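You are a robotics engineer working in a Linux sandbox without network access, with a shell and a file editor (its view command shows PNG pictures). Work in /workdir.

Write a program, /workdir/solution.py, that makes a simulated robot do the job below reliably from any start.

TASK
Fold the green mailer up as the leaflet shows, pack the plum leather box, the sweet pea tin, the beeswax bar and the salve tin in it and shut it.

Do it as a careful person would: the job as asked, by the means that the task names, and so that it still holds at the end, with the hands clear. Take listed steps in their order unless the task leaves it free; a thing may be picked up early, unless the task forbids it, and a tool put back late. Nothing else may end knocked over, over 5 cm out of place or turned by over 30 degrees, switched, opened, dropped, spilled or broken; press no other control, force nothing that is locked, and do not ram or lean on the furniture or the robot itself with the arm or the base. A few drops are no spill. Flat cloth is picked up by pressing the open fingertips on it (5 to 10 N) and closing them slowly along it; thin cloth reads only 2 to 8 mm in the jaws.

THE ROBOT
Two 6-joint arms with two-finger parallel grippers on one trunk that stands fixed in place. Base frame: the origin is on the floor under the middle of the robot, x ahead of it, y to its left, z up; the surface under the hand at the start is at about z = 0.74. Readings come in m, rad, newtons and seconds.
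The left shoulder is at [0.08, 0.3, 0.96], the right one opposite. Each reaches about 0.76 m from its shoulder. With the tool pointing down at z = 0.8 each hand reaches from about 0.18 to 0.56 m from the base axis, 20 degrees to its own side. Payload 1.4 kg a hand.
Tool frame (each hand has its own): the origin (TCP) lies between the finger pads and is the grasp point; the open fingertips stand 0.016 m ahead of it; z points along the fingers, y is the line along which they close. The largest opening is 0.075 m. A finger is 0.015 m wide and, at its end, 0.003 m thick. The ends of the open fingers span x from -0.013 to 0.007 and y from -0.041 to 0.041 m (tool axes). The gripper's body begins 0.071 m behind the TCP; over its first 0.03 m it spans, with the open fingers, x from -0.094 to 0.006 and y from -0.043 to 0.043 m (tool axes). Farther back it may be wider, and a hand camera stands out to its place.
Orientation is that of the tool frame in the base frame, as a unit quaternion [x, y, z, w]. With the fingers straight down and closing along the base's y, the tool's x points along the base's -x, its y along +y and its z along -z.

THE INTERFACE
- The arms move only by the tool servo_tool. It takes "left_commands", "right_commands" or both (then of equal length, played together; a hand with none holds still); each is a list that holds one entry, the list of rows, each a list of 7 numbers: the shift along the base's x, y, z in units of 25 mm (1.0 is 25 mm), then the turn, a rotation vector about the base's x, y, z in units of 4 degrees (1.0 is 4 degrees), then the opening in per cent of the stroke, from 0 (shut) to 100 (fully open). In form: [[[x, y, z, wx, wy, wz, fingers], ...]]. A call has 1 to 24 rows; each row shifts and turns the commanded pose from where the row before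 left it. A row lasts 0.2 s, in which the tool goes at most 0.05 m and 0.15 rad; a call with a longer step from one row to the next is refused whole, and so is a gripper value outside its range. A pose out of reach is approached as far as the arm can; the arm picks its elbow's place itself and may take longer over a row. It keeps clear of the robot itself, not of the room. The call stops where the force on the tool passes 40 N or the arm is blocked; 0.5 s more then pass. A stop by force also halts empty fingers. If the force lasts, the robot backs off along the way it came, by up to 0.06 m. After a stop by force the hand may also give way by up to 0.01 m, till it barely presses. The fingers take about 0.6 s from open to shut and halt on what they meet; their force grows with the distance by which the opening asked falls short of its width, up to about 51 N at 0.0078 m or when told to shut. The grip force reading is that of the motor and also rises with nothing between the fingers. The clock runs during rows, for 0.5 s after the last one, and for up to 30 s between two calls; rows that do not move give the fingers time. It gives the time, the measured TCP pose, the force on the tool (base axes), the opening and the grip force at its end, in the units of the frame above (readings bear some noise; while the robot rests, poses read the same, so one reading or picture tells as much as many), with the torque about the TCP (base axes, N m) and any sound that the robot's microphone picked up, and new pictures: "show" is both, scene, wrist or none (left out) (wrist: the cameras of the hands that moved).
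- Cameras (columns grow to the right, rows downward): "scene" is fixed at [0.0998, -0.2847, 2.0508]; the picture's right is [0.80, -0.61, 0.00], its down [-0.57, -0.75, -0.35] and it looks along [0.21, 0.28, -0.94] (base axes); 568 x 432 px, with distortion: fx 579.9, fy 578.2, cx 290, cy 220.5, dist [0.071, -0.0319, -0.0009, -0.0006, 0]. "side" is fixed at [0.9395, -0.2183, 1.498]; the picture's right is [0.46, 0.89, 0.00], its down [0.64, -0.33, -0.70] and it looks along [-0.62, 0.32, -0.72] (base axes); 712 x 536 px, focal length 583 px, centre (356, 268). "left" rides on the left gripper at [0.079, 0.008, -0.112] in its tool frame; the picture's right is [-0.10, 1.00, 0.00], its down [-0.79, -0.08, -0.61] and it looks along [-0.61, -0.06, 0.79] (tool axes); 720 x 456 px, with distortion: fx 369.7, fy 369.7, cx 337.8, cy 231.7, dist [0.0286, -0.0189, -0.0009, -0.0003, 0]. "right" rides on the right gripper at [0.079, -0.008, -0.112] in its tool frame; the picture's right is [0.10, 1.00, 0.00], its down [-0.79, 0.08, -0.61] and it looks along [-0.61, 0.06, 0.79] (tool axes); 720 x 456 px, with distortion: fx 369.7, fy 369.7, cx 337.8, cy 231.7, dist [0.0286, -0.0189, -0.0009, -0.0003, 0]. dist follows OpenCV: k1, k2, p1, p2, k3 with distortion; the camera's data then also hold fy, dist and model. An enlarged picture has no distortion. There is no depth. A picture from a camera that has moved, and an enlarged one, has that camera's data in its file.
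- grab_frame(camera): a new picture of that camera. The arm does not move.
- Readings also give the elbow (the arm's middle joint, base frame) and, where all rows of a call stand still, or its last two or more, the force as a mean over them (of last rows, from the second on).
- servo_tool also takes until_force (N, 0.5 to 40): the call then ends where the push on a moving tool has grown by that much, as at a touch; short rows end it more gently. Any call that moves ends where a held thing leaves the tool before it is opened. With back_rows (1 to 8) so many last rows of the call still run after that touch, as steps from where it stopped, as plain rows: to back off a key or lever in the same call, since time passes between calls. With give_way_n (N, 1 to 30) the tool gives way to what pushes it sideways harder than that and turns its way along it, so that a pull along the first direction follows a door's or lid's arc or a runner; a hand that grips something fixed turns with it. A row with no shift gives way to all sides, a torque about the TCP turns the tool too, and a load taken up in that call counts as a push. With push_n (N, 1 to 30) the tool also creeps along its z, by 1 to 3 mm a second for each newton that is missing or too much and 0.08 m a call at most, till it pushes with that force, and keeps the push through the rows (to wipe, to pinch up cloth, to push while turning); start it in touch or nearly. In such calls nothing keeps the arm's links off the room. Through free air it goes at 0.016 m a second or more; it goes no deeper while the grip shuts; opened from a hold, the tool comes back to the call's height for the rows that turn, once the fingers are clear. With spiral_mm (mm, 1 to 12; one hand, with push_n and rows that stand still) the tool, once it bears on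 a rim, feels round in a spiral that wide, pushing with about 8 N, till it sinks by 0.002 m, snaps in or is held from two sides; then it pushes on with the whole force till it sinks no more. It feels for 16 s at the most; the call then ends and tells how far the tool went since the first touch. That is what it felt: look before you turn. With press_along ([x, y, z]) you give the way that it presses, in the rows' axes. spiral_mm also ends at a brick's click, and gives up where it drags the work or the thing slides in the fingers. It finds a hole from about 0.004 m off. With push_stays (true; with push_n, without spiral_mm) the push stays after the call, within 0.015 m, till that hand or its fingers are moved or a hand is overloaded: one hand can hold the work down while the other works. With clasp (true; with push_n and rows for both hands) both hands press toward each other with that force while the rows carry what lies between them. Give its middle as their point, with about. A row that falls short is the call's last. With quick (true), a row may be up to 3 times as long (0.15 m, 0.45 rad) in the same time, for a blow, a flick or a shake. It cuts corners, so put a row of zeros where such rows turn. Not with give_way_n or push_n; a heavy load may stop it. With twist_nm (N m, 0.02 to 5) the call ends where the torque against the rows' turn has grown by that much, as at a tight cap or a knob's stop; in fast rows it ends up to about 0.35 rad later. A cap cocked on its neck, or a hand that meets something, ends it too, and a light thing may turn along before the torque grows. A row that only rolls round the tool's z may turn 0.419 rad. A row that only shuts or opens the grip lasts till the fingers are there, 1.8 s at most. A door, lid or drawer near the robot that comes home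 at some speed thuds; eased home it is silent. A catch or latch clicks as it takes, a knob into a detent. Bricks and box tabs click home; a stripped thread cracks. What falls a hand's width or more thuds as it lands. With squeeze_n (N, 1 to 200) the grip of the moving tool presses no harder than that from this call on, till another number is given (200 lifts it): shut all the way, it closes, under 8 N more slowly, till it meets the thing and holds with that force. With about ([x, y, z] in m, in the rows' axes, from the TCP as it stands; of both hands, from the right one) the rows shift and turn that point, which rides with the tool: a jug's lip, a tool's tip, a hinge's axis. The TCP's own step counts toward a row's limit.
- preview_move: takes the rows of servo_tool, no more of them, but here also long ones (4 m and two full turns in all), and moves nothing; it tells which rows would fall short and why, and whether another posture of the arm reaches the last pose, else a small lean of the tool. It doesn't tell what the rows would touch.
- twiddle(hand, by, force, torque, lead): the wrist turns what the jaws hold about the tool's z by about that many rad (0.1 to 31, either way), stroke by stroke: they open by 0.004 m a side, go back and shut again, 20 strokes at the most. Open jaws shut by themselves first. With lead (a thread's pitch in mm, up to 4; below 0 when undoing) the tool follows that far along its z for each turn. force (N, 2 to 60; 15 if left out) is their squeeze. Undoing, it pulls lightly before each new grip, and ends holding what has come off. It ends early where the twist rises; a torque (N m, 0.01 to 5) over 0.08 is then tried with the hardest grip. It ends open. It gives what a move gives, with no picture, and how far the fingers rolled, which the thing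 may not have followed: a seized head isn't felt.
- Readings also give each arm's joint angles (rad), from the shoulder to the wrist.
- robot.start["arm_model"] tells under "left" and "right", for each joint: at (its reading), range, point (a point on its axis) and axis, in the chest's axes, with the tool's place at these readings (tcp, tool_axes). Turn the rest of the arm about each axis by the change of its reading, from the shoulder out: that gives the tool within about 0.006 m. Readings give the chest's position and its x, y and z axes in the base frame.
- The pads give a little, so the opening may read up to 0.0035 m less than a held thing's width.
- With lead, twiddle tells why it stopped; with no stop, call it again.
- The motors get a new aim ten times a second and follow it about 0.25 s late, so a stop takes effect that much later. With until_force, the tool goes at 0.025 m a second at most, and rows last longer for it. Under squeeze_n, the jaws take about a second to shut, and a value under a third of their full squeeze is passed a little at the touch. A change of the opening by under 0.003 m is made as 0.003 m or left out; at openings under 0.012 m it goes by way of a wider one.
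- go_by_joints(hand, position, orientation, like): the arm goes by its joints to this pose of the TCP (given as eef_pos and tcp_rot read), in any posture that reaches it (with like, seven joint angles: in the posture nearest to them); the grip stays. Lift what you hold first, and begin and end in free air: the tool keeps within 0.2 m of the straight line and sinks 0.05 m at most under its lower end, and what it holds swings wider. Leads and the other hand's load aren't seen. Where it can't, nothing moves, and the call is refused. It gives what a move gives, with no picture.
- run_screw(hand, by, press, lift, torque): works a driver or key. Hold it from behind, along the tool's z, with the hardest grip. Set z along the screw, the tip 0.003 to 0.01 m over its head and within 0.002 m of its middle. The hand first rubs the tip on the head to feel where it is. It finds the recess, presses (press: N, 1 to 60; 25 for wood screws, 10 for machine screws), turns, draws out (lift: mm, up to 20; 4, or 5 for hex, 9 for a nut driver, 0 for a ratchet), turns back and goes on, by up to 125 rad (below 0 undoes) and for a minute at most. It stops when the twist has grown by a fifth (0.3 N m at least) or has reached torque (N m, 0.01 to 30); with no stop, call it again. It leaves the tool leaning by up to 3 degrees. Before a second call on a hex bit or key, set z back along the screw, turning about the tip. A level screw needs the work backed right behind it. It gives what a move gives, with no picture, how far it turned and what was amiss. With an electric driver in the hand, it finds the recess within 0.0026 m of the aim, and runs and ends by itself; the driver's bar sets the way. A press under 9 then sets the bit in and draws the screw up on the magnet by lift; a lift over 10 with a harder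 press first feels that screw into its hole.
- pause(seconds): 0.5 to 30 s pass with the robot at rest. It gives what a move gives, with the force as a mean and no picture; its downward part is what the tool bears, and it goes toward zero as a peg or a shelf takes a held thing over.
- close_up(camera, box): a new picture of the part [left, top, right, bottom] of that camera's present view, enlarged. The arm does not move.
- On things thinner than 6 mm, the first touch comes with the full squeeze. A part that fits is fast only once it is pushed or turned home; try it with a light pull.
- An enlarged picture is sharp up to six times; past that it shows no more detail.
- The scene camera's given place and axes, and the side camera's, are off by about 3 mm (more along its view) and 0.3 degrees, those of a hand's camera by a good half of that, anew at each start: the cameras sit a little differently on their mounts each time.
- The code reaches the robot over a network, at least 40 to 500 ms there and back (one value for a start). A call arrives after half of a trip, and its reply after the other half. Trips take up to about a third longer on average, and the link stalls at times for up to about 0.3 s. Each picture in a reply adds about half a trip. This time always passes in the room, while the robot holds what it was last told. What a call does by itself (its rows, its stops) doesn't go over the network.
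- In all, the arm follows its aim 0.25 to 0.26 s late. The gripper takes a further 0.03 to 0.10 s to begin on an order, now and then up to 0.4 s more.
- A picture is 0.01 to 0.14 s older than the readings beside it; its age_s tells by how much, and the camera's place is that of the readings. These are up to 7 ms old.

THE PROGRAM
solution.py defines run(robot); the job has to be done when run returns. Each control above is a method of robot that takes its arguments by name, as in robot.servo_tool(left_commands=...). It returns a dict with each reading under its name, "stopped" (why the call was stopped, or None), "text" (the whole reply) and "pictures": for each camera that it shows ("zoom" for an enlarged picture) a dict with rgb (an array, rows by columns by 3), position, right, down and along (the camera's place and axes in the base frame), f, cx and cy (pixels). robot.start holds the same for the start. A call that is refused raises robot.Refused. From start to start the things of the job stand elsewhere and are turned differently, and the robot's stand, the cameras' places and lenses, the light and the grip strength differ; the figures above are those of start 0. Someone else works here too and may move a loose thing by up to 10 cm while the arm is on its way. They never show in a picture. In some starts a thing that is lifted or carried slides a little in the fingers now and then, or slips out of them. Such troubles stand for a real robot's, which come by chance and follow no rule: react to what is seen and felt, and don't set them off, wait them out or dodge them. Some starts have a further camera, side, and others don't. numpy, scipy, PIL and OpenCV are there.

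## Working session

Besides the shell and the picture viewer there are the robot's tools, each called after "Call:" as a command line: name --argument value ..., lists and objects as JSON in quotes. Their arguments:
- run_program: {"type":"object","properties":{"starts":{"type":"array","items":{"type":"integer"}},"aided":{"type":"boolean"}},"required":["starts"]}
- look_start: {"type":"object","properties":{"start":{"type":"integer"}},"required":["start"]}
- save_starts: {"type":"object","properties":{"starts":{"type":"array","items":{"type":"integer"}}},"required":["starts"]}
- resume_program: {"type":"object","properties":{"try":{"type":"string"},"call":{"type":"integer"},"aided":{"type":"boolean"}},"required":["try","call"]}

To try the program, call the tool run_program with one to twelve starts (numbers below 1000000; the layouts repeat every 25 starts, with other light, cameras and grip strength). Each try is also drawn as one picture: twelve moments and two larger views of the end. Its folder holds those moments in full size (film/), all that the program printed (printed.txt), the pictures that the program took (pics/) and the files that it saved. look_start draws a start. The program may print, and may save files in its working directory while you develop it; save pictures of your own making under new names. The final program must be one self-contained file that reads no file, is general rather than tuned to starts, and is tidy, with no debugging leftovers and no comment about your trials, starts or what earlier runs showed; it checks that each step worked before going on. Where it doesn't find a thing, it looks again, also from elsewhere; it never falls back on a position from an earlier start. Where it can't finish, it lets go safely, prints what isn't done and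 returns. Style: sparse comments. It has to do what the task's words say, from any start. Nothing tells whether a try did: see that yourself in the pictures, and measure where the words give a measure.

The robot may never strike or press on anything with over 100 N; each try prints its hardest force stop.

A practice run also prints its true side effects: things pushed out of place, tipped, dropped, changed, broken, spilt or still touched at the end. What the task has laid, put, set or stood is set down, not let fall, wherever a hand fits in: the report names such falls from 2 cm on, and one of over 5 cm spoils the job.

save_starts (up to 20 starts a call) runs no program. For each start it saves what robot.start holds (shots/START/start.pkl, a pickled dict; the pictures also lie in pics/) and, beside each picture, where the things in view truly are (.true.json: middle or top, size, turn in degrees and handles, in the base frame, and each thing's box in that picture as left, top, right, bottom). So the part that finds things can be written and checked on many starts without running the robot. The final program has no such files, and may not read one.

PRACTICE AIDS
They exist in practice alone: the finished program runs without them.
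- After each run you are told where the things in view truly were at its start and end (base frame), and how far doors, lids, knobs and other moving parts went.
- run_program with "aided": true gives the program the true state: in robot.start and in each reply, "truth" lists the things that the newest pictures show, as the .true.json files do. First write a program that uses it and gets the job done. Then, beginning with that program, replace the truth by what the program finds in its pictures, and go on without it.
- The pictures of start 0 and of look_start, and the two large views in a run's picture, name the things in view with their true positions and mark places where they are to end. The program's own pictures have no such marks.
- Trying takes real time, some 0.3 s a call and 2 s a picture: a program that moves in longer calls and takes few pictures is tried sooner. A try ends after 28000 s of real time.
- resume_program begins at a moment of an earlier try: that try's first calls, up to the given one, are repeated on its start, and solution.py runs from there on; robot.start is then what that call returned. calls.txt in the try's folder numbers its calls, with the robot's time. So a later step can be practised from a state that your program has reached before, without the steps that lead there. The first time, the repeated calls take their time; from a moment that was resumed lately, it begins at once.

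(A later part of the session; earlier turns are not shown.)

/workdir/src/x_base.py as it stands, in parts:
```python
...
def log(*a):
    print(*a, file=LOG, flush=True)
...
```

Call:
run_program --starts '[2,16,22,5]' --aided true

```text
start 2: the program ran to its end; ended at 295 s after 172 calls; force stops 0; side effects: none; picture: runs/029_start2/film.png
truly, at the start (base frame, m): green mailer middle [0.376, 0.053, 0.741], turned -93.0 degrees; plum leather box middle [0.579, -0.196, 0.749], turned 85.0 degrees; green mailer inside top [0.38, 0.053, 0.743], turned -93.0 degrees; sweet pea tin middle [0.381, 0.348, 0.748], turned 174.0 degrees; beeswax bar middle [0.437, 0.411, 0.748], turned 12.0 degrees; salve tin middle [0.448, -0.283, 0.749], turned 20.0 degrees; green mailer right outer wall middle [0.369, -0.089, 0.741], turned to 0.0 degrees (shut 90.0, open 0.0); green mailer right front ear middle [0.27, -0.076, 0.741], turned to -0.0 degrees (shut 90.0, open 0.0); green mailer right wall top middle [0.367, -0.126, 0.741], turned to 0.0 degrees (shut 90.0, open 0.0); green mailer right inner wall middle [0.365, -0.163, 0.741], turned to 0.0 degrees (shut 90.0, open 0.0); green mailer right back ear middle [0.468, -0.087, 0.741], turned to 0.0 degrees (shut 90.0, open 0.0); green mailer front wall middle [0.276, 0.058, 0.741], turned to 0.0 degrees (shut 90.0, open 0.0); green mailer left front ear middle [0.284, 0.193, 0.741], turned to -0.0 degrees (shut 90.0, open 0.0); green mailer left outer wall middle [0.384, 0.196, 0.741], turned to 0.0 degrees (shut 90.0, open 0.0); green mailer left wall top middle [0.386, 0.233, 0.741], turned to 0.0 degrees (shut 90.0, open 0.0); green mailer back wall middle [0.477, 0.048, 0.741], turned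 to -0.0 degrees (shut 90.0, open 0.0)
truly, at the end (base frame, m): green mailer middle [0.448, -0.021, 0.742], turned -100.0 degrees; plum leather box middle [0.579, -0.196, 0.749], turned 85.0 degrees; green mailer inside top [0.451, -0.021, 0.744], turned -100.0 degrees; sweet pea tin middle [0.381, 0.348, 0.748], turned 174.0 degrees; beeswax bar middle [0.437, 0.411, 0.748], turned 12.0 degrees; salve tin middle [0.448, -0.299, 0.749], turned 16.0 degrees; green mailer left front ear middle [0.384, 0.128, 0.765], turned to 7.9 degrees (shut 90.0, open 0.0); green mailer left inner wall middle [0.486, 0.193, 0.742], turned to 0.3 degrees (shut 90.0, open 0.0); green mailer front wall middle [0.357, -0.004, 0.764], turned to 39.8 degrees (shut 90.0, open 0.0); green mailer right front ear middle [0.334, -0.137, 0.764], turned to 0.6 degrees (shut 90.0, open 0.0); green mailer left wall top middle [0.48, 0.156, 0.742], turned to 0.8 degrees (shut 90.0, open 0.0); green mailer left outer wall middle [0.473, 0.12, 0.741], turned to 0.3 degrees (shut 90.0, open 0.0); green mailer right outer wall middle [0.422, -0.161, 0.746], turned to 4.5 degrees (shut 90.0, open 0.0); green mailer right lid wing middle [0.524, -0.158, 0.873], turned to -1.1 degrees (shut 90.0, open 0.0); green mailer right wall top middle [0.416, -0.197, 0.749], turned to 2.0 degrees (shut 90.0, open 0.0); green mailer lid middle [0.545, -0.038, 0.871], turned to 5.4 degrees (shut 90.0, open 0.0)
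truly, parts that move: green mailer right outer wall turns from 90 (shut) to 0 (open) degrees: 0 at the start, -0.1 to 4.5 on the way, 4.5 at the end; green mailer right front ear turns from 90 (shut) to 0 (open) degrees: -0 at the start, -0 to 1.1 on the way, 0.6 at the end; green mailer right wall top turns from 90 (shut) to 0 (open) degrees: 0 at the start, -0.4 to 2 on the way, 2 at the end; green mailer right inner wall turns from 90 (shut) to 0 (open) degrees: 0 at the start, 0 to 0.1 on the way, 0.1 at the end; green mailer right back ear turns from 90 (shut) to 0 (open) degrees: 0 at the start, -26.6 to 40 on the way, -8.1 at the end; green mailer front wall turns from 90 (shut) to 0 (open) degrees: 0 at the start, 0 to 89.8 on the way, 39.8 at the end; green mailer left front ear turns from 90 (shut) to 0 (open) degrees: -0 at the start, -1.2 to 42.9 on the way, 7.9 at the end; green mailer left outer wall turns from 90 (shut) to 0 (open) degrees: 0 at the start, -1.8 to 0.9 on the way, 0.3 at the end

start 16: the program ran to its end; ended at 236 s after 160 calls; force stops 0; side effects: gift box right inner is still touched; picture: runs/029_start16/film.png
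truly, at the start (base frame, m): green mailer middle [0.422, 0.034, 0.741], turned -95.0 degrees; plum leather box middle [0.501, -0.251, 0.749], turned 174.0 degrees; green mailer inside top [0.426, 0.033, 0.743], turned -95.0 degrees; sweet pea tin middle [0.384, 0.361, 0.748], turned 96.0 degrees; beeswax bar middle [0.592, 0.256, 0.748], turned 4.0 degrees; salve tin middle [0.313, -0.167, 0.749], turned -135.0 degrees; green mailer right front ear middle [0.312, -0.092, 0.741], turned to -0.0 degrees (shut 90.0, open 0.0); green mailer right outer wall middle [0.41, -0.108, 0.741], turned to 0.0 degrees (shut 90.0, open 0.0); green mailer right wall top middle [0.407, -0.146, 0.741], turned to 0.0 degrees (shut 90.0, open 0.0); green mailer right inner wall middle [0.404, -0.182, 0.741], turned to 0.0 degrees (shut 90.0, open 0.0); green mailer front wall middle [0.322, 0.042, 0.741], turned to 0.0 degrees (shut 90.0, open 0.0); green mailer left front ear middle [0.335, 0.176, 0.741], turned to -0.0 degrees (shut 90.0, open 0.0); green mailer left outer wall middle [0.434, 0.176, 0.741], turned to 0.0 degrees (shut 90.0, open 0.0); green mailer right back ear middle [0.51, -0.109, 0.741], turned to 0.0 degrees (shut 90.0, open 0.0); green mailer left wall top middle [0.437, 0.213, 0.741], turned to 0.0 degrees (shut 90.0, open 0.0); green mailer left inner wall middle [0.44, 0.25, 0.741], turned to 0.0 degrees (shut 90.0, open 0.0)
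truly, at the end (base frame, m): green mailer middle [0.425, 0.036, 0.741], turned -97.0 degrees; plum leather box middle [0.501, -0.251, 0.749], turned 174.0 degrees; green mailer inside top [0.429, 0.035, 0.743], turned -97.0 degrees; sweet pea tin middle [0.384, 0.361, 0.748], turned 96.0 degrees; beeswax bar middle [0.592, 0.256, 0.748], turned 4.0 degrees; salve tin middle [0.312, -0.169, 0.749], turned -136.0 degrees; green mailer right inner wall middle [0.418, -0.025, 0.814], turned to 62.6 degrees (shut 90.0, open 0.0); green mailer right wall top middle [0.414, -0.059, 0.812], turned to 19.9 degrees (shut 90.0, open 0.0); green mailer right outer wall middle [0.413, -0.067, 0.775], turned to 99.2 degrees (shut 90.0, open 0.0); green mailer right front ear middle [0.362, -0.05, 0.782], turned to 114.5 degrees (shut 90.0, open 0.0); green mailer right back ear middle [0.471, -0.061, 0.782], turned to 119.1 degrees (shut 90.0, open 0.0); green mailer left front ear middle [0.363, 0.179, 0.772], turned to 1.2 degrees (shut 90.0, open 0.0); green mailer front wall middle [0.347, 0.045, 0.773], turned to 68.9 degrees (shut 90.0, open 0.0); green mailer back wall middle [0.506, 0.026, 0.772], turned to 64.1 degrees (shut 90.0, open 0.0); green mailer left outer wall middle [0.441, 0.177, 0.742], turned to 0.1 degrees (shut 90.0, open 0.0); green mailer right lid wing middle [0.534, -0.1, 0.863], turned to 1.4 degrees (shut 90.0, open 0.0)
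truly, parts that move: green mailer right front ear turns from 90 (shut) to 0 (open) degrees: -0 at the start, -0 to 156.2 on the way, 114.5 at the end; green mailer right outer wall turns from 90 (shut) to 0 (open) degrees: 0 at the start, 0 to 99.2 on the way, 99.2 at the end; green mailer right wall top turns from 90 (shut) to 0 (open) degrees: 0 at the start, 0 to 34.1 on the way, 19.9 at the end; green mailer right inner wall turns from 90 (shut) to 0 (open) degrees: 0 at the start, 0 to 64.7 on the way, 62.6 at the end; green mailer front wall turns from 90 (shut) to 0 (open) degrees: 0 at the start, 0 to 90.7 on the way, 68.9 at the end; green mailer left front ear turns from 90 (shut) to 0 (open) degrees: -0 at the start, -0 to 1.3 on the way, 1.2 at the end; green mailer left outer wall turns from 90 (shut) to 0 (open) degrees: 0 at the start, 0 to 0.2 on the way, 0.1 at the end; green mailer right back ear turns from 90 (shut) to 0 (open) degrees: 0 at the start, -16.8 to 139.7 on the way, 119.1 at the end

start 22: the program ran to its end; ended at 110 s after 56 calls; force stops 0; side effects: gift box left side is still touched; gift box left inner is still touched; picture: runs/029_start22/film.png
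truly, at the start (base frame, m): green mailer middle [0.38, -0.007, 0.741], turned -89.0 degrees; plum leather box middle [0.399, -0.413, 0.749], turned -32.0 degrees; green mailer inside top [0.384, -0.007, 0.743], turned -89.0 degrees; sweet pea tin middle [0.583, 0.227, 0.748], turned -30.0 degrees; beeswax bar middle [0.361, 0.309, 0.748], turned 30.0 degrees; salve tin middle [0.517, -0.389, 0.749], turned -178.0 degrees; green mailer left front ear middle [0.278, 0.126, 0.741], turned to -0.0 degrees (shut 90.0, open 0.0); green mailer right inner wall middle [0.385, -0.224, 0.741], turned to 0.0 degrees (shut 90.0, open 0.0); green mailer right wall top middle [0.384, -0.187, 0.741], turned to 0.0 degrees (shut 90.0, open 0.0); green mailer left outer wall middle [0.377, 0.135, 0.741], turned to 0.0 degrees (shut 90.0, open 0.0); green mailer right outer wall middle [0.383, -0.15, 0.741], turned to 0.0 degrees (shut 90.0, open 0.0); green mailer right front ear middle [0.284, -0.144, 0.741], turned to -0.0 degrees (shut 90.0, open 0.0); green mailer left wall top middle [0.376, 0.173, 0.741], turned to 0.0 degrees (shut 90.0, open 0.0); green mailer left inner wall middle [0.375, 0.21, 0.741], turned to 0.0 degrees (shut 90.0, open 0.0); green mailer front wall middle [0.28, -0.009, 0.741], turned to 0.0 degrees (shut 90.0, open 0.0); green mailer right back ear middle [0.482, -0.14, 0.741], turned to 0.0 degrees (shut 90.0, open 0.0)
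truly, at the end (base frame, m): green mailer middle [0.383, -0.006, 0.742], turned -86.0 degrees; plum leather box middle [0.399, -0.413, 0.749], turned -32.0 degrees; green mailer inside top [0.387, -0.005, 0.743], turned -86.0 degrees; sweet pea tin middle [0.583, 0.227, 0.748], turned -30.0 degrees; beeswax bar middle [0.361, 0.309, 0.748], turned 30.0 degrees; salve tin middle [0.517, -0.389, 0.749], turned -178.0 degrees; green mailer left wall top middle [0.37, 0.174, 0.741], turned to 0.2 degrees (shut 90.0, open 0.0); green mailer left inner wall middle [0.367, 0.21, 0.741], turned to -0.2 degrees (shut 90.0, open 0.0); green mailer right lid wing middle [0.436, -0.125, 0.87], turned to 1.4 degrees (shut 90.0, open 0.0); green mailer left outer wall middle [0.372, 0.136, 0.741], turned to -0.0 degrees (shut 90.0, open 0.0); green mailer right back ear middle [0.462, -0.135, 0.774], turned to -3.3 degrees (shut 90.0, open 0.0); green mailer left front ear middle [0.274, 0.122, 0.743], turned to 1.3 degrees (shut 90.0, open 0.0); green mailer left back ear middle [0.446, 0.134, 0.774], turned to -9.2 degrees (shut 90.0, open 0.0); green mailer left lid wing middle [0.419, 0.12, 0.87], turned to 0.0 degrees (shut 90.0, open 0.0); green mailer lid middle [0.428, -0.002, 0.869], turned to 25.4 degrees (shut 90.0, open 0.0); green mailer right outer wall middle [0.393, -0.148, 0.742], turned to -0.0 degrees (shut 90.0, open 0.0)
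truly, parts that move: green mailer left front ear turns from 90 (shut) to 0 (open) degrees: -0 at the start, -0 to 1.3 on the way, 1.3 at the end; green mailer right inner wall turns from 90 (shut) to 0 (open) degrees: 0 at the start, 0 to 0 on the way, -0 at the end; green mailer right wall top turns from 90 (shut) to 0 (open) degrees: 0 at the start, 0 to 0.1 on the way, 0.1 at the end; green mailer left outer wall turns from 90 (shut) to 0 (open) degrees: 0 at the start, 0 to 0.1 on the way, -0 at the end; green mailer right outer wall turns from 90 (shut) to 0 (open) degrees: 0 at the start, 0 to 0 on the way, -0 at the end; green mailer right front ear turns from 90 (shut) to 0 (open) degrees: -0 at the start, -0 to -0 on the way, 0 at the end; green mailer left wall top turns from 90 (shut) to 0 (open) degrees: 0 at the start, 0 to 0.2 on the way, 0.2 at the end; green mailer left inner wall turns from 90 (shut) to 0 (open) degrees: 0 at the start, -0.2 to 0 on the way, -0.2 at the end

start 5: the program ran to its end; ended at 182 s after 120 calls; force stops 0; side effects: gift box front is still touched; picture: runs/029_start5/film.png
truly, at the start (base frame, m): green mailer middle [0.435, -0.029, 0.741], turned -87.0 degrees; plum leather box middle [0.317, -0.266, 0.749], turned 168.0 degrees; green mailer inside top [0.439, -0.029, 0.743], turned -87.0 degrees; sweet pea tin middle [0.622, 0.295, 0.748], turned -74.0 degrees; beeswax bar middle [0.33, 0.32, 0.748], turned 165.0 degrees; salve tin middle [0.59, -0.34, 0.749], turned -118.0 degrees; green mailer right front ear middle [0.343, -0.169, 0.741], turned to -0.0 degrees (shut 90.0, open 0.0); green mailer right wall top middle [0.444, -0.209, 0.741], turned to 0.0 degrees (shut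 90.0, open 0.0); green mailer right outer wall middle [0.442, -0.172, 0.741], turned to 0.0 degrees (shut 90.0, open 0.0); green mailer right inner wall middle [0.446, -0.246, 0.741], turned to 0.0 degrees (shut 90.0, open 0.0); green mailer left front ear middle [0.329, 0.1, 0.741], turned to -0.0 degrees (shut 90.0, open 0.0); green mailer left outer wall middle [0.427, 0.113, 0.741], turned to 0.0 degrees (shut 90.0, open 0.0); green mailer left wall top middle [0.425, 0.15, 0.741], turned to 0.0 degrees (shut 90.0, open 0.0); green mailer front wall middle [0.335, -0.035, 0.741], turned to 0.0 degrees (shut 90.0, open 0.0); green mailer right back ear middle [0.541, -0.159, 0.741], turned to 0.0 degrees (shut 90.0, open 0.0); green mailer left inner wall middle [0.423, 0.187, 0.741], turned to 0.0 degrees (shut 90.0, open 0.0)
truly, at the end (base frame, m): green mailer middle [0.429, -0.027, 0.741], turned -83.0 degrees; plum leather box middle [0.317, -0.266, 0.749], turned 168.0 degrees; green mailer inside top [0.433, -0.026, 0.743], turned -83.0 degrees; sweet pea tin middle [0.622, 0.295, 0.748], turned -74.0 degrees; beeswax bar middle [0.33, 0.32, 0.748], turned 165.0 degrees; salve tin middle [0.59, -0.34, 0.749], turned -118.0 degrees; green mailer front wall middle [0.363, -0.035, 0.775], turned to 90.3 degrees (shut 90.0, open 0.0); green mailer left outer wall middle [0.411, 0.114, 0.742], turned to 0.0 degrees (shut 90.0, open 0.0); green mailer left back ear middle [0.489, 0.117, 0.772], turned to -2.3 degrees (shut 90.0, open 0.0); green mailer left wall top middle [0.406, 0.152, 0.742], turned to 0.5 degrees (shut 90.0, open 0.0); green mailer left front ear middle [0.375, 0.085, 0.774], turned to 64.3 degrees (shut 90.0, open 0.0); green mailer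 right front ear middle [0.382, -0.169, 0.774], turned to 1.2 degrees (shut 90.0, open 0.0); green mailer left inner wall middle [0.401, 0.188, 0.742], turned to 0.6 degrees (shut 90.0, open 0.0); green mailer left lid wing middle [0.52, 0.109, 0.869], turned to 1.3 degrees (shut 90.0, open 0.0); green mailer right outer wall middle [0.448, -0.168, 0.742], turned to 0.2 degrees (shut 90.0, open 0.0); green mailer back wall middle [0.506, -0.017, 0.774], turned to 71.7 degrees (shut 90.0, open 0.0)
truly, parts that move: green mailer right front ear turns from 90 (shut) to 0 (open) degrees: -0 at the start, -0 to 1.3 on the way, 1.2 at the end; green mailer right wall top turns from 90 (shut) to 0 (open) degrees: 0 at the start, 0 to 0.1 on the way, 0.1 at the end; green mailer right outer wall turns from 90 (shut) to 0 (open) degrees: 0 at the start, 0 to 0.2 on the way, 0.2 at the end; green mailer right inner wall turns from 90 (shut) to 0 (open) degrees: 0 at the start, -0.1 to 0 on the way, -0.1 at the end; green mailer left front ear turns from 90 (shut) to 0 (open) degrees: -0 at the start, -0 to 158.1 on the way, 64.3 at the end; green mailer left outer wall turns from 90 (shut) to 0 (open) degrees: 0 at the start, 0 to 0.6 on the way, 0 at the end; green mailer left wall top turns from 90 (shut) to 0 (open) degrees: 0 at the start, 0 to 1.2 on the way, 0.5 at the end; green mailer front wall turns from 90 (shut) to 0 (open) degrees: 0 at the start, 0 to 90.3 on the way, 90.3 at the end
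```

```bash
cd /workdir
cat > lg.sh <<'E'
#!/bin/bash
# lg.sh run [from] [to] : compact log
awk -v p="${2:-.}" -v q="${3:-ZZZZ}" 'f||$0~p{print; if(f&&$0~q)exit; f=1}' runs/$1/log.txt | grep -v '^wall clock' | sed -E 's/ [A-Za-z]+:-?[0-2]\??(\(-?[0-3]\))?( |$)/ /g; s/ [A-Za-z]+:-?[0-2]\??(\(-?[0-3]\))?( |$)/ /g; s/ [A-Za-z]+:-?[0-2]\??(\(-?[0-3]\))?( |$)/ /g; s/, /,/g; s/ +/ /g; s/ t=.*//' | cut -c1-170
E
for s in 16 22 2 5; do echo == $s; ./lg.sh 029_start$s 'CHECKPOINT backhoist' 'CHECKPOINT back ' | tail -n +5; done
```

```text
== 16
44 78s l [-34,195,46] e[-9,3,13] F[-5,0,0] g69 r [194,-138,45] e[-4,-6,0] F[-9,0,2] g0 
45 80s l [-27,193,30] e[-2,1,-3] F[-5,-1,1] g69 r [200,-132,44] e[2,-1,-2] F[-8,0,3] g0 
46 81s l [-27,193,10] e[-2,1,-2] F[0,0,2] g69 
47 83s l [-27,191,4] e[-2,-1,2] F[-3,1,22] g69 
 LOOK [118,105] 48 83s dM [3.4,1.1] 1.2 Rbe:18 back:25
49 85s r [194,-113,35] e[-2,-1,-3] F[1,-1,-3] g0 
50 91s r [13,-70,63] e[1,-1,43] F[2,-2,4] g0 
51 92s r [23,-62,46] e[10,8,25] F[3,-3,13] g0 
52 94s r [21,-61,44] e[9,8,23] F[1,-2,16] g0 
 MID 53 94s dM [3.4,1.1] 1.2 Lbe:-16(0) Rbe:-17(19) back:144(25) lid:6(-0)
 force right [ -2.2 1.1 -13.3] ff [-2. 0. -8.]
54 98s r [112,-128,128] e[1,-2,-4] F[-2,1,1] g0 
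 LOOK [849,680] 58 98s dM [1.7,0.1] 0.2 Lbe:-6(-2) Rbe:-2(18) back:144?(77) 
CHECKPOINT back 58
== 22
43 85s l [-26,193,30] e[-1,1,-2] F[-5,1,1] g70 r [186,-136,44] e[0,0,-4] F[-9,1,2] g0 
44 87s l [-26,193,10] e[0,1,-2] F[-1,1,2] g70 
45 90s l [-25,191,5] e[0,-1,2] F[-2,2,23] g69 
 LOOK [116,45] 46 90s dM [2.7,-2.3] 3.5 Rbe:18 back:26? 
47 93s r [193,-111,33] e[-3,1,-6] F[-4,-1,2] g0 
48 98s r [1,-77,72] e[-9,-9,52] F[2,-2,6] g0 
49 100s r [-8,-78,40] e[-18,-8,21] F[-1,-4,14] g0 
50 102s r [-11,-78,37] e[-21,-7,18] F[-3,-2,17] g0 
 MID 51 102s dM [2.7,-2.3] 3.5 Lbe:-22(0) Rbe:-23(19) back:147(26) lid:46(-0)
 force right [ -0.8 2.1 -13.6] ff [-2. -0. -8.]
52 107s r [101,-122,127] e[-1,-1,-4] F[6,-2,-2] g0 
 LOOK [606,500] 56 107s dM [-2.3,-1.6] -0.1 Lbe:-9(0) Rbe:-3(18) back:147?(101) lid:25(3)
CHECKPOINT back 56
== 2
44 79s l [185,135,43] e[-1,-1,-4] F[-8,-2,3] g0 r [-29,-193,32] e[-3,-1,-1] F[-4,0,1] g69 
45 80s r [-26,-192,10] e[-1,0,-1] F[0,1,0] g69 
46 83s r [-25,-190,4] e[0,2,1] F[-1,0,23] g69 
 LOOK [119,79] 47 83s dM [1.3,-5.2] -2.0 Rbe:15 back:25
48 86s l [196,113,33] e[-1,1,-3] F[-1,-1,-1] g0 
49 92s l [-1,72,59] e[-11,3,39] F[-4,3,10] g0 
50 93s l [-7,72,50] e[-17,2,31] F[5,4,16] g0 
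51 94s l [-10,72,46] e[-20,2,27] F[2,3,17] g0 
 MID 52 94s dM [-1.7,-5.4] -1.0 Lbe:-26(0) Rbe:-27(16) back:148(25) lid:19(-0)
 force left [ -1.5 -2.6 -16. ] ff [-2. -0. -8.]
53 99s l [103,122,120] e[-2,1,-3] F[6,2,-3] g0 
 LOOK [620,511] 57 99s dM [-0.9,-4.5] -0.2 Lbe:-12(4) Rbe:-8(15) back:148?(86) lid:6(2)
CHECKPOINT back 57
== 5
43 71s l [200,138,47] e[2,0,-1] F[-2,-1,3] g0 r [-27,-192,31] e[-2,1,-2] F[-6,0,2] g70 
44 72s r [-27,-192,9] e[-2,0,-3] F[0,1,1] g70 
45 75s r [-29,-190,5] e[-4,2,2] F[-3,0,21] g70 
 LOOK [48,41] 46 75s dM [0.9,0.4] 0.7 Lbe:17 back:24
47 77s l [197,114,36] e[1,2,-3] F[-1,1,2] g0 
48 83s l [3,76,70] e[-8,8,49] F[-2,1,4] g0 
49 84s l [12,67,47] e[1,-2,27] F[-4,4,12] g0 
50 86s l [11,66,44] e[0,-3,24] F[-4,5,15] g0 
 MID 51 86s dM [0.9,0.4] 0.7 Lbe:-17(17) Rbe:-16(0) back:145(24) lid:5(-0)
 force left [ -2.7 -2.7 -16. ] ff [-2. 0. -8.]
52 90s l [109,109,139] e[-1,1,-5] F[3,0,-2] g0 
 LOOK [648,433] 56 90s dM [1.0,1.1] -0.2 Lbe:-2(17) Rbe:-6(0) back:76(98) lid:1(-5)
CHECKPOINT back 56
```

```bash
cd /workdir; ./lg.sh 029_start16 'CHECKPOINT back ' 'CHECKPOINT grip' | grep LOOK;  ./lg.sh 029_start16 'CHECKPOINT grip'; echo == 5; ./lg.sh 029_start5 'CHECKPOINT back ' 'CHECKPOINT grip' | grep LOOK; ./lg.sh 029_start5 'CHECKPOINT grip' | head -30
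```

```text
 LOOK [121,87] 63 112s dM [1.7,0.0] 0.2 Lbe:-6(-2) Rbe:-2(18) back:76 
 LOOK [876,805] 73 120s dM [1.9,-0.1] 0.3 Lbe:-6 Rbe:-2?(13) Rfe:20(22) back:76 
 LOOK [214,165] 76 129s dM [2.1,-0.2] 0.3 Lbe:-6 Rbe:-2(13) Rfe:20(22) back:76 
 LOOK [775,509] 86 139s dM [0.6,-0.9] -0.5 Lbe:-6? Rbe:-2(12) Rfe:22 back:74(77) front:54 
 LOOK [121,86] 88 144s dM [1.5,-1.1] -0.5 Lbe:-6? Rbe:-2(12) Rfe:22 back:74?(77) front:54 
 LOOK [905,512] 99 156s dM [1.9,0.0] -0.4 Lbe:-6? Rbe:-2(12) Rfe:22 back:73(76) front:90 
CHECKPOINT grip 99
100 164s r [-64,-187,72] e[6,-23,26] F[3,0,-2] g0 
101 167s r [-68,-166,46] e[-1,-2,1] F[-1,0,2] g0 
 LOOK [113,82] 102 167s dM [1.9,-0.1] -0.4 Lbe:-6? Rbe:-2(12) Rfe:22 back:73(76) front:90 
103 168s r [-57,-151,40] e[-2,-2,1] F[-2,0,2] g0 
104 171s r [-43,-68,42] e[-3,0,3] F[-2,-1,0] g0 
 MID 105 171s dM [1.9,-0.1] -0.4 Lbe:-6? Rbe:-2(12) Rfe:156(21) back:73(76) front:90 
 force right [-0.7 0.7 0.2] ff [-1.3 0.8 -0. ]
106 173s r [-29,-144,57] e[-2,0,3] F[2,0,-3] g0 
 LOOK [935,551] 110 173s dM [2.2,-0.0] -0.3 Lbe:-6? Rbe:-2(12) Rfe:82 back:73?(76) front:90 
CHECKPOINT Rfe 110
111 181s r [84,-170,43] e[-1,-2,-2] F[0,0,2] g0 
112 182s r [84,-170,43] e[0,-2,-2] F[1,0,2] g0 
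 LOOK [156,55] 113 182s dM [2.1,0.0] -0.3 Lbe:-6? Rbe:-2(12) Rfe:82 back:73?(76) front:90 
114 184s r [76,-155,37] e[1,-4,-1] F[0,-1,2] g0 
115 187s r [56,-68,49] e[6,-1,5] F[-4,-3,1] g0 
 MID 116 187s dM [2.1,0.0] -0.3 Lbe:-6? Rbe:140(12) Rfe:82 back:57(76) front:90 
 force right [ 1.5 2.3 -2.2] ff [ 1.3 0.8 -0.3]
117 190s r [18,-138,56] e[-1,-2,1] F[4,1,-2] g0 
 LOOK [946,487] 121 190s dM [2.1,-0.1] -0.4 Lbe:-6? Rbe:72(35) Rfe:82 back:57?(75) front:91 
CHECKPOINT Rbe 121
 across right 0 0.0 (((-0.016),0),-1,(0,0,0.0))
122 196s r [-16,-231,37] e[0,-2,0] F[-5,0,1] g60 
 LOOK [94,89] 123 196s dM [2.1,-0.2] -0.4 Lbe:-6? Rbe:72(35) Rfe:82 back:57(75) front:91 
124 198s r [-18,-232,11] e[-2,-2,0] F[0,0,2] g60 
125 200s r [-18,-233,1] e[-2,-3,-1] F[1,2,5] g60 
126 201s r [-16,-218,2] e[0,0,-1] F[-5,-6,2] g60 
 miss [ 0.1 0.1 -0.8]
127 206s r [-15,-116,121] e[0,1,2] F[-5,-5,-1] g60 
 MID 128 206s dM [2.1,-0.2] 0.6 Lbe:-6? Rbe:72(35) Rfe:88(83) Rinner:9(0) Router:61(0) Rtop:19(0) back:57(75) front:90 
 force right [-0.1 1.5 -0.1] ff [ 0. 1.7 -0.5]
129 207s r [-16,-132,154] e[0,-2,4] F[-1,0,-3] g60 
 LOOK [1025,583] 133 207s dM [1.6,-0.8] 0.3 Lbe:-6? Rbe:72(35) Rfe:85 Router:25 Rtop:8(2) back:57?(75) front:90 
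CHECKPOINT rightflap 133
 across right 0 0.4 (((-0.016),0),-1,(8,8,0.4444444444444444))
134 212s r [-13,-272,73] e[-3,-2,0] F[5,1,-1] g52 
 LOOK [126,84] 135 212s dM [1.6,-0.9] 0.3 Lbe:-6 Rbe:72?(36) Rfe:85? Rinner:1(5) Router:25 Rtop:8(4) back:57(75) front:90 
136 214s r [-12,-272,47] e[-2,-2,1] F[1,2,2] g52 
137 215s r [-13,-272,38] e[-3,-2,-1] F[-1,1,2] g52 
138 217s r [-14,-233,73] e[-1,0,2] F[-2,-2,-1] g52 
 MID 139 217s dM [1.6,-0.9] 0.3 Lbe:-6 Rbe:72(36) Rfe:86(84) Rinner:4 Router:38(24) Rtop:13(4) back:57(75) front:90 
 force right [ 0.1 2.1 -1.9] ff [-0. 2.1 -0.6]
140 219s r [-14,-174,104] e[2,1,3] F[-4,-4,0] g64 
 MID 141 219s dM [1.6,-0.9] 0.3 Lbe:-6? Rbe:75(36) Rfe:88(84) Rinner:7(5) Router:66(24) Rtop:16(4) back:57?(75) front:90 
 force right [ 0.1 1.6 -3. ] ff [-0. 1.4 -0.4]
142 221s r [-15,-129,106] e[1,-2,1] F[-6,-5,-1] g70 
 MID 143 221s dM [1.6,-0.9] 0.3 Lbe:-6? Rbe:92(36) Rfe:90(84) Rinner:7(5) Router:90(24) Rtop:16(4) back:57?(75) front:90 
 force right [-0.2 1.6 -1.7] ff [-0. 1.4 -0.4]
144 223s r [-14,-106,89] e[2,-1,2] F[-4,-4,3] g70 
 MID 145 223s dM [1.6,-0.9] 0.3 Lbe:-6? Rbe:98(36) Rfe:90(84) Rinner:25(5) Router:90(24) Rtop:34(4) back:57?(75) front:90 
 force right [-0.2 1.3 -2.9] ff [-0. 1.2 -2.3]
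146 225s r [-14,-95,77] e[2,-1,29] F[-4,-7,18] g57 
 MID 147 225s dM [1.6,-0.9] 0.3 Lbe:-6? Rbe:99(36) Rfe:110(84) Rinner:57(5) Router:91(24) Rtop:21(4) back:57?(75) front:90 
 force right [ 1.9 4. -17.5] ff [ 0. 0. -2.9]
148 226s r [-13,-90,77] e[3,5,50] F[-6,-8,23] g30 
 MID 149 226s dM [2.5,0.2] 0.3 Lbe:-6? Rbe:100(36) Rfe:113(84) Rinner:61(5) Router:91(24) Rtop:21(4) back:60(75) front:90 
 force right [ 3.5 4.3 -27.1] ff [ 0. 0. -1.2]
150 228s r [-13,-88,76] e[3,12,55] F[-5,-6,25] g19 
 MID 151 228s dM [2.5,0.2] 0.3 Lbe:-6? Rbe:100(36) Rfe:109(84) Rinner:63(5) Router:91(24) Rtop:21(4) back:61(75) front:90 
 force right [ 3.8 2.8 -25.7] ff [ 0. 0. -0.5]
152 230s r [-11,-87,76] e[4,16,56] F[-2,2,22] g0 
153 231s l [-67,64,39] e[-1,3,-2] F[-3,1,0] g3 
154 232s l [-70,64,39] e[-4,3,-2] F[-4,2,0] g27 
155 234s l [-66,74,85] e[-1,1,1] F[-1,0,-3] g27 
156 235s r [-12,-76,71] e[4,26,50] F[-3,0,28] g0 
 LOOK [994,584] 160 235s dM [2.8,-0.1] -0.3 Lbe:-6? Rbe:119(35) Rfe:114(84) Rinner:63(90) Router:99(92) Rtop:20(90) back:64 front:69(93) 
CHECKPOINT rightside 160
END 22:24:00 cpu 28
== 5
 LOOK [90,64] 62 107s dM [1.0,1.1] -0.2 Lbe:-2(17) Rbe:-6(0) back:76(98) lid:1(-5)
 LOOK [767,463] 73 116s dM [1.2,0.9] -0.2 Lbe:-2?(14) Lfe:17 Rbe:-6(0) back:76(98) lid:1?(-5)
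 LOOK [197,152] 76 124s dM [1.3,1.0] -0.2 Lbe:-2(14) Lfe:17 Rbe:-6(0) back:76(98) lid:1?(-5)
 LOOK [588,391] 86 134s dM [2.1,1.0] 0.2 Lbe:-2(14) Lfe:18 Rbe:-6?(0) back:74(99) front:48 lid:1?(-5)
 LOOK [85,62] 88 139s dM [2.0,1.2] 0.2 Lbe:-2(14) Lfe:18 Rbe:-6?(0) back:74?(99) front:48 lid:1?(-5)
 LOOK [499,330] 99 151s dM [1.5,1.3] -0.2 Lbe:-2(13) Lfe:18 Rbe:-6?(2) back:72(99) front:90 lid:1?(-6)
CHECKPOINT grip 99
100 159s l [-67,182,61] e[11,23,15] F[3,0,-2] g0 
101 162s l [-74,160,46] e[1,1,0] F[1,3,2] g0 
 LOOK [114,72] 102 162s dM [1.5,1.4] -0.3 Lbe:-2(13) Lfe:18 Rbe:-6?(2) back:72(99) front:90 lid:1?(-6)
103 164s l [-61,151,38] e[-2,1,-1] F[-3,2,3] g0 
104 166s l [-42,70,37] e[-4,1,-2] F[0,1,-2] g0 
 MID 105 166s dM [1.5,1.4] -0.3 Lbe:-2(13) Lfe:158(18) Rbe:-6?(2) back:72(99) front:90 lid:1?(-6)
 force left [-0.8 -0.5 0.9] ff [-1.3 -0.8 -0. ]
106 168s l [-40,143,52] e[-1,0,0] F[3,-3,-4] g0 
 LOOK [549,314] 110 168s dM [1.4,1.4] -0.3 Lbe:-2(13) Lfe:82 Rbe:-6?(2) back:72(99) front:90 lid:1?(-6)
CHECKPOINT Lfe 110
111 174s l [67,160,47] e[-3,-1,-3] F[-4,0,2] g0 
 LOOK [121,57] 112 174s dM [1.4,1.4] -0.3 Lbe:-2(13) Lfe:82 Rbe:-6?(2) back:72(99) front:90 lid:1?(-6)
113 175s l [57,151,36] e[0,1,-1] F[1,0,2] g0 
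114 178s l [42,67,40] e[7,0,5] F[1,1,2] g0 
 MID 115 178s dM [1.4,1.4] -0.3 Lbe:-2(13) Lfe:82 Rbe:-6?(2) back:72(99) front:90 lid:0(-6)
 force left [-0.1 -0.3 -0.1] ff [ 1.3 -0.8 0.2]
116 181s l [23,136,52] e[1,1,1] F[0,0,-2] g0 
 LOOK [382,221] 120 181s dM [1.5,1.3] -0.3 Lfe:64(83) Rbe:-6?(2) back:72(102) front:90 lid:0?(-6)
CHECKPOINT Lbe 120
 across left 66 11.1 (((0.016),0),1,(-8,-32,11.11111111111111))
Traceback (most recent call last):
 File "solution.py",line 1553,in run
 try: f(robot)
 ~^^^^^^^
 File "solution.py",line 1623,in run
 s_ears(x); s_flap(x); s_side(x)
 ~~~~~~^^^
 File "solution.py",line 1602,in s_flap
 x.pry(best_plan([x.plan_flap(h,*v)],'side')); x.creased({h+' outer':56}); after(x,h+' outer',h+' top',h+' inner')
```

```bash
cd /workdir
sed -n 50,80p dev.py; cat util.py | head -30; ls runs/029_start5/pics | grep png | sed -n 22,36p | tr '\n' ' '; cat runs/029_start5/pics/066_zoom.json 2>/dev/null | head -c 600
```

```text
def start_views(s):
    st=pickle.load(open(f'/workdir/shots/{s}/start.pkl','rb'))
    J={h:np.delete(st[h+'_joint angles'],2) for h in HANDS}
    return {c:View(c,p,J) for c,p in st['pictures'].items()}
def hide(b,v,gaps=(.075,.075)):
    b.aim(v)
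    v.hide([(lambda X,r:(X[0],r))(*body(h,v.joints[h]+b[h+' joints'],g,FINE)) for h,g in zip(HANDS,gaps)],STAND[:1])
import json,glob,pickle,numpy as np,cv2
from PIL import Image
def load(f):
    f=f.replace('.png','')
    j=json.load(open(f+'.json'))
    p={k:(np.array(v) if isinstance(v,list) else v) for k,v in j.items()}
    p['rgb']=np.array(Image.open(f+'.png').convert('RGB'))
    return p
def project(p,X):
    X=np.asarray(X,float)
    d=X-p['position']
    z=d@p['along']; x=d@p['right']/z; y=d@p['down']/z
    if p.get('dist') is not None:
        k1,k2,p1,p2,k3=p['dist']; r2=np.minimum(x*x+y*y,2.5); g=1+k1*r2+k2*r2**2+k3*r2**3
        x,y=x*g+2*p1*x*y+p2*(r2+2*x*x), y*g+p1*(r2+2*y*y)+2*p2*x*y
    return np.stack([p['f']*x+p['cx'],p.get('fy',p['f'])*y+p['cy']],-1)
def truth(s):
    T={}
    for f in glob.glob(f'/workdir/shots/{s}/pics/*.true.json'):
        for t in json.load(open(f))['things']: T[t['name']]=t
    return T
050_right.png 057_left.png 063_zoom.png 066_zoom.png 067_zoom.png 068_left.png 069_right.png 077_left.png 084_zoom.png 086_zoom.png 087_zoom.png 088_left.png 089_right.png 093_left.png 100_zoom.png {"position": [0.3537, -0.227, 1.7511], "right": [0.7885, -0.615, 0.0], "down": [-0.591, -0.7577, -0.2769], "along": [0.1703, 0.2184, -0.9609], "f": 856.1, "cx": 328.4, "cy": 137.3, "age_s": 0.104}
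```

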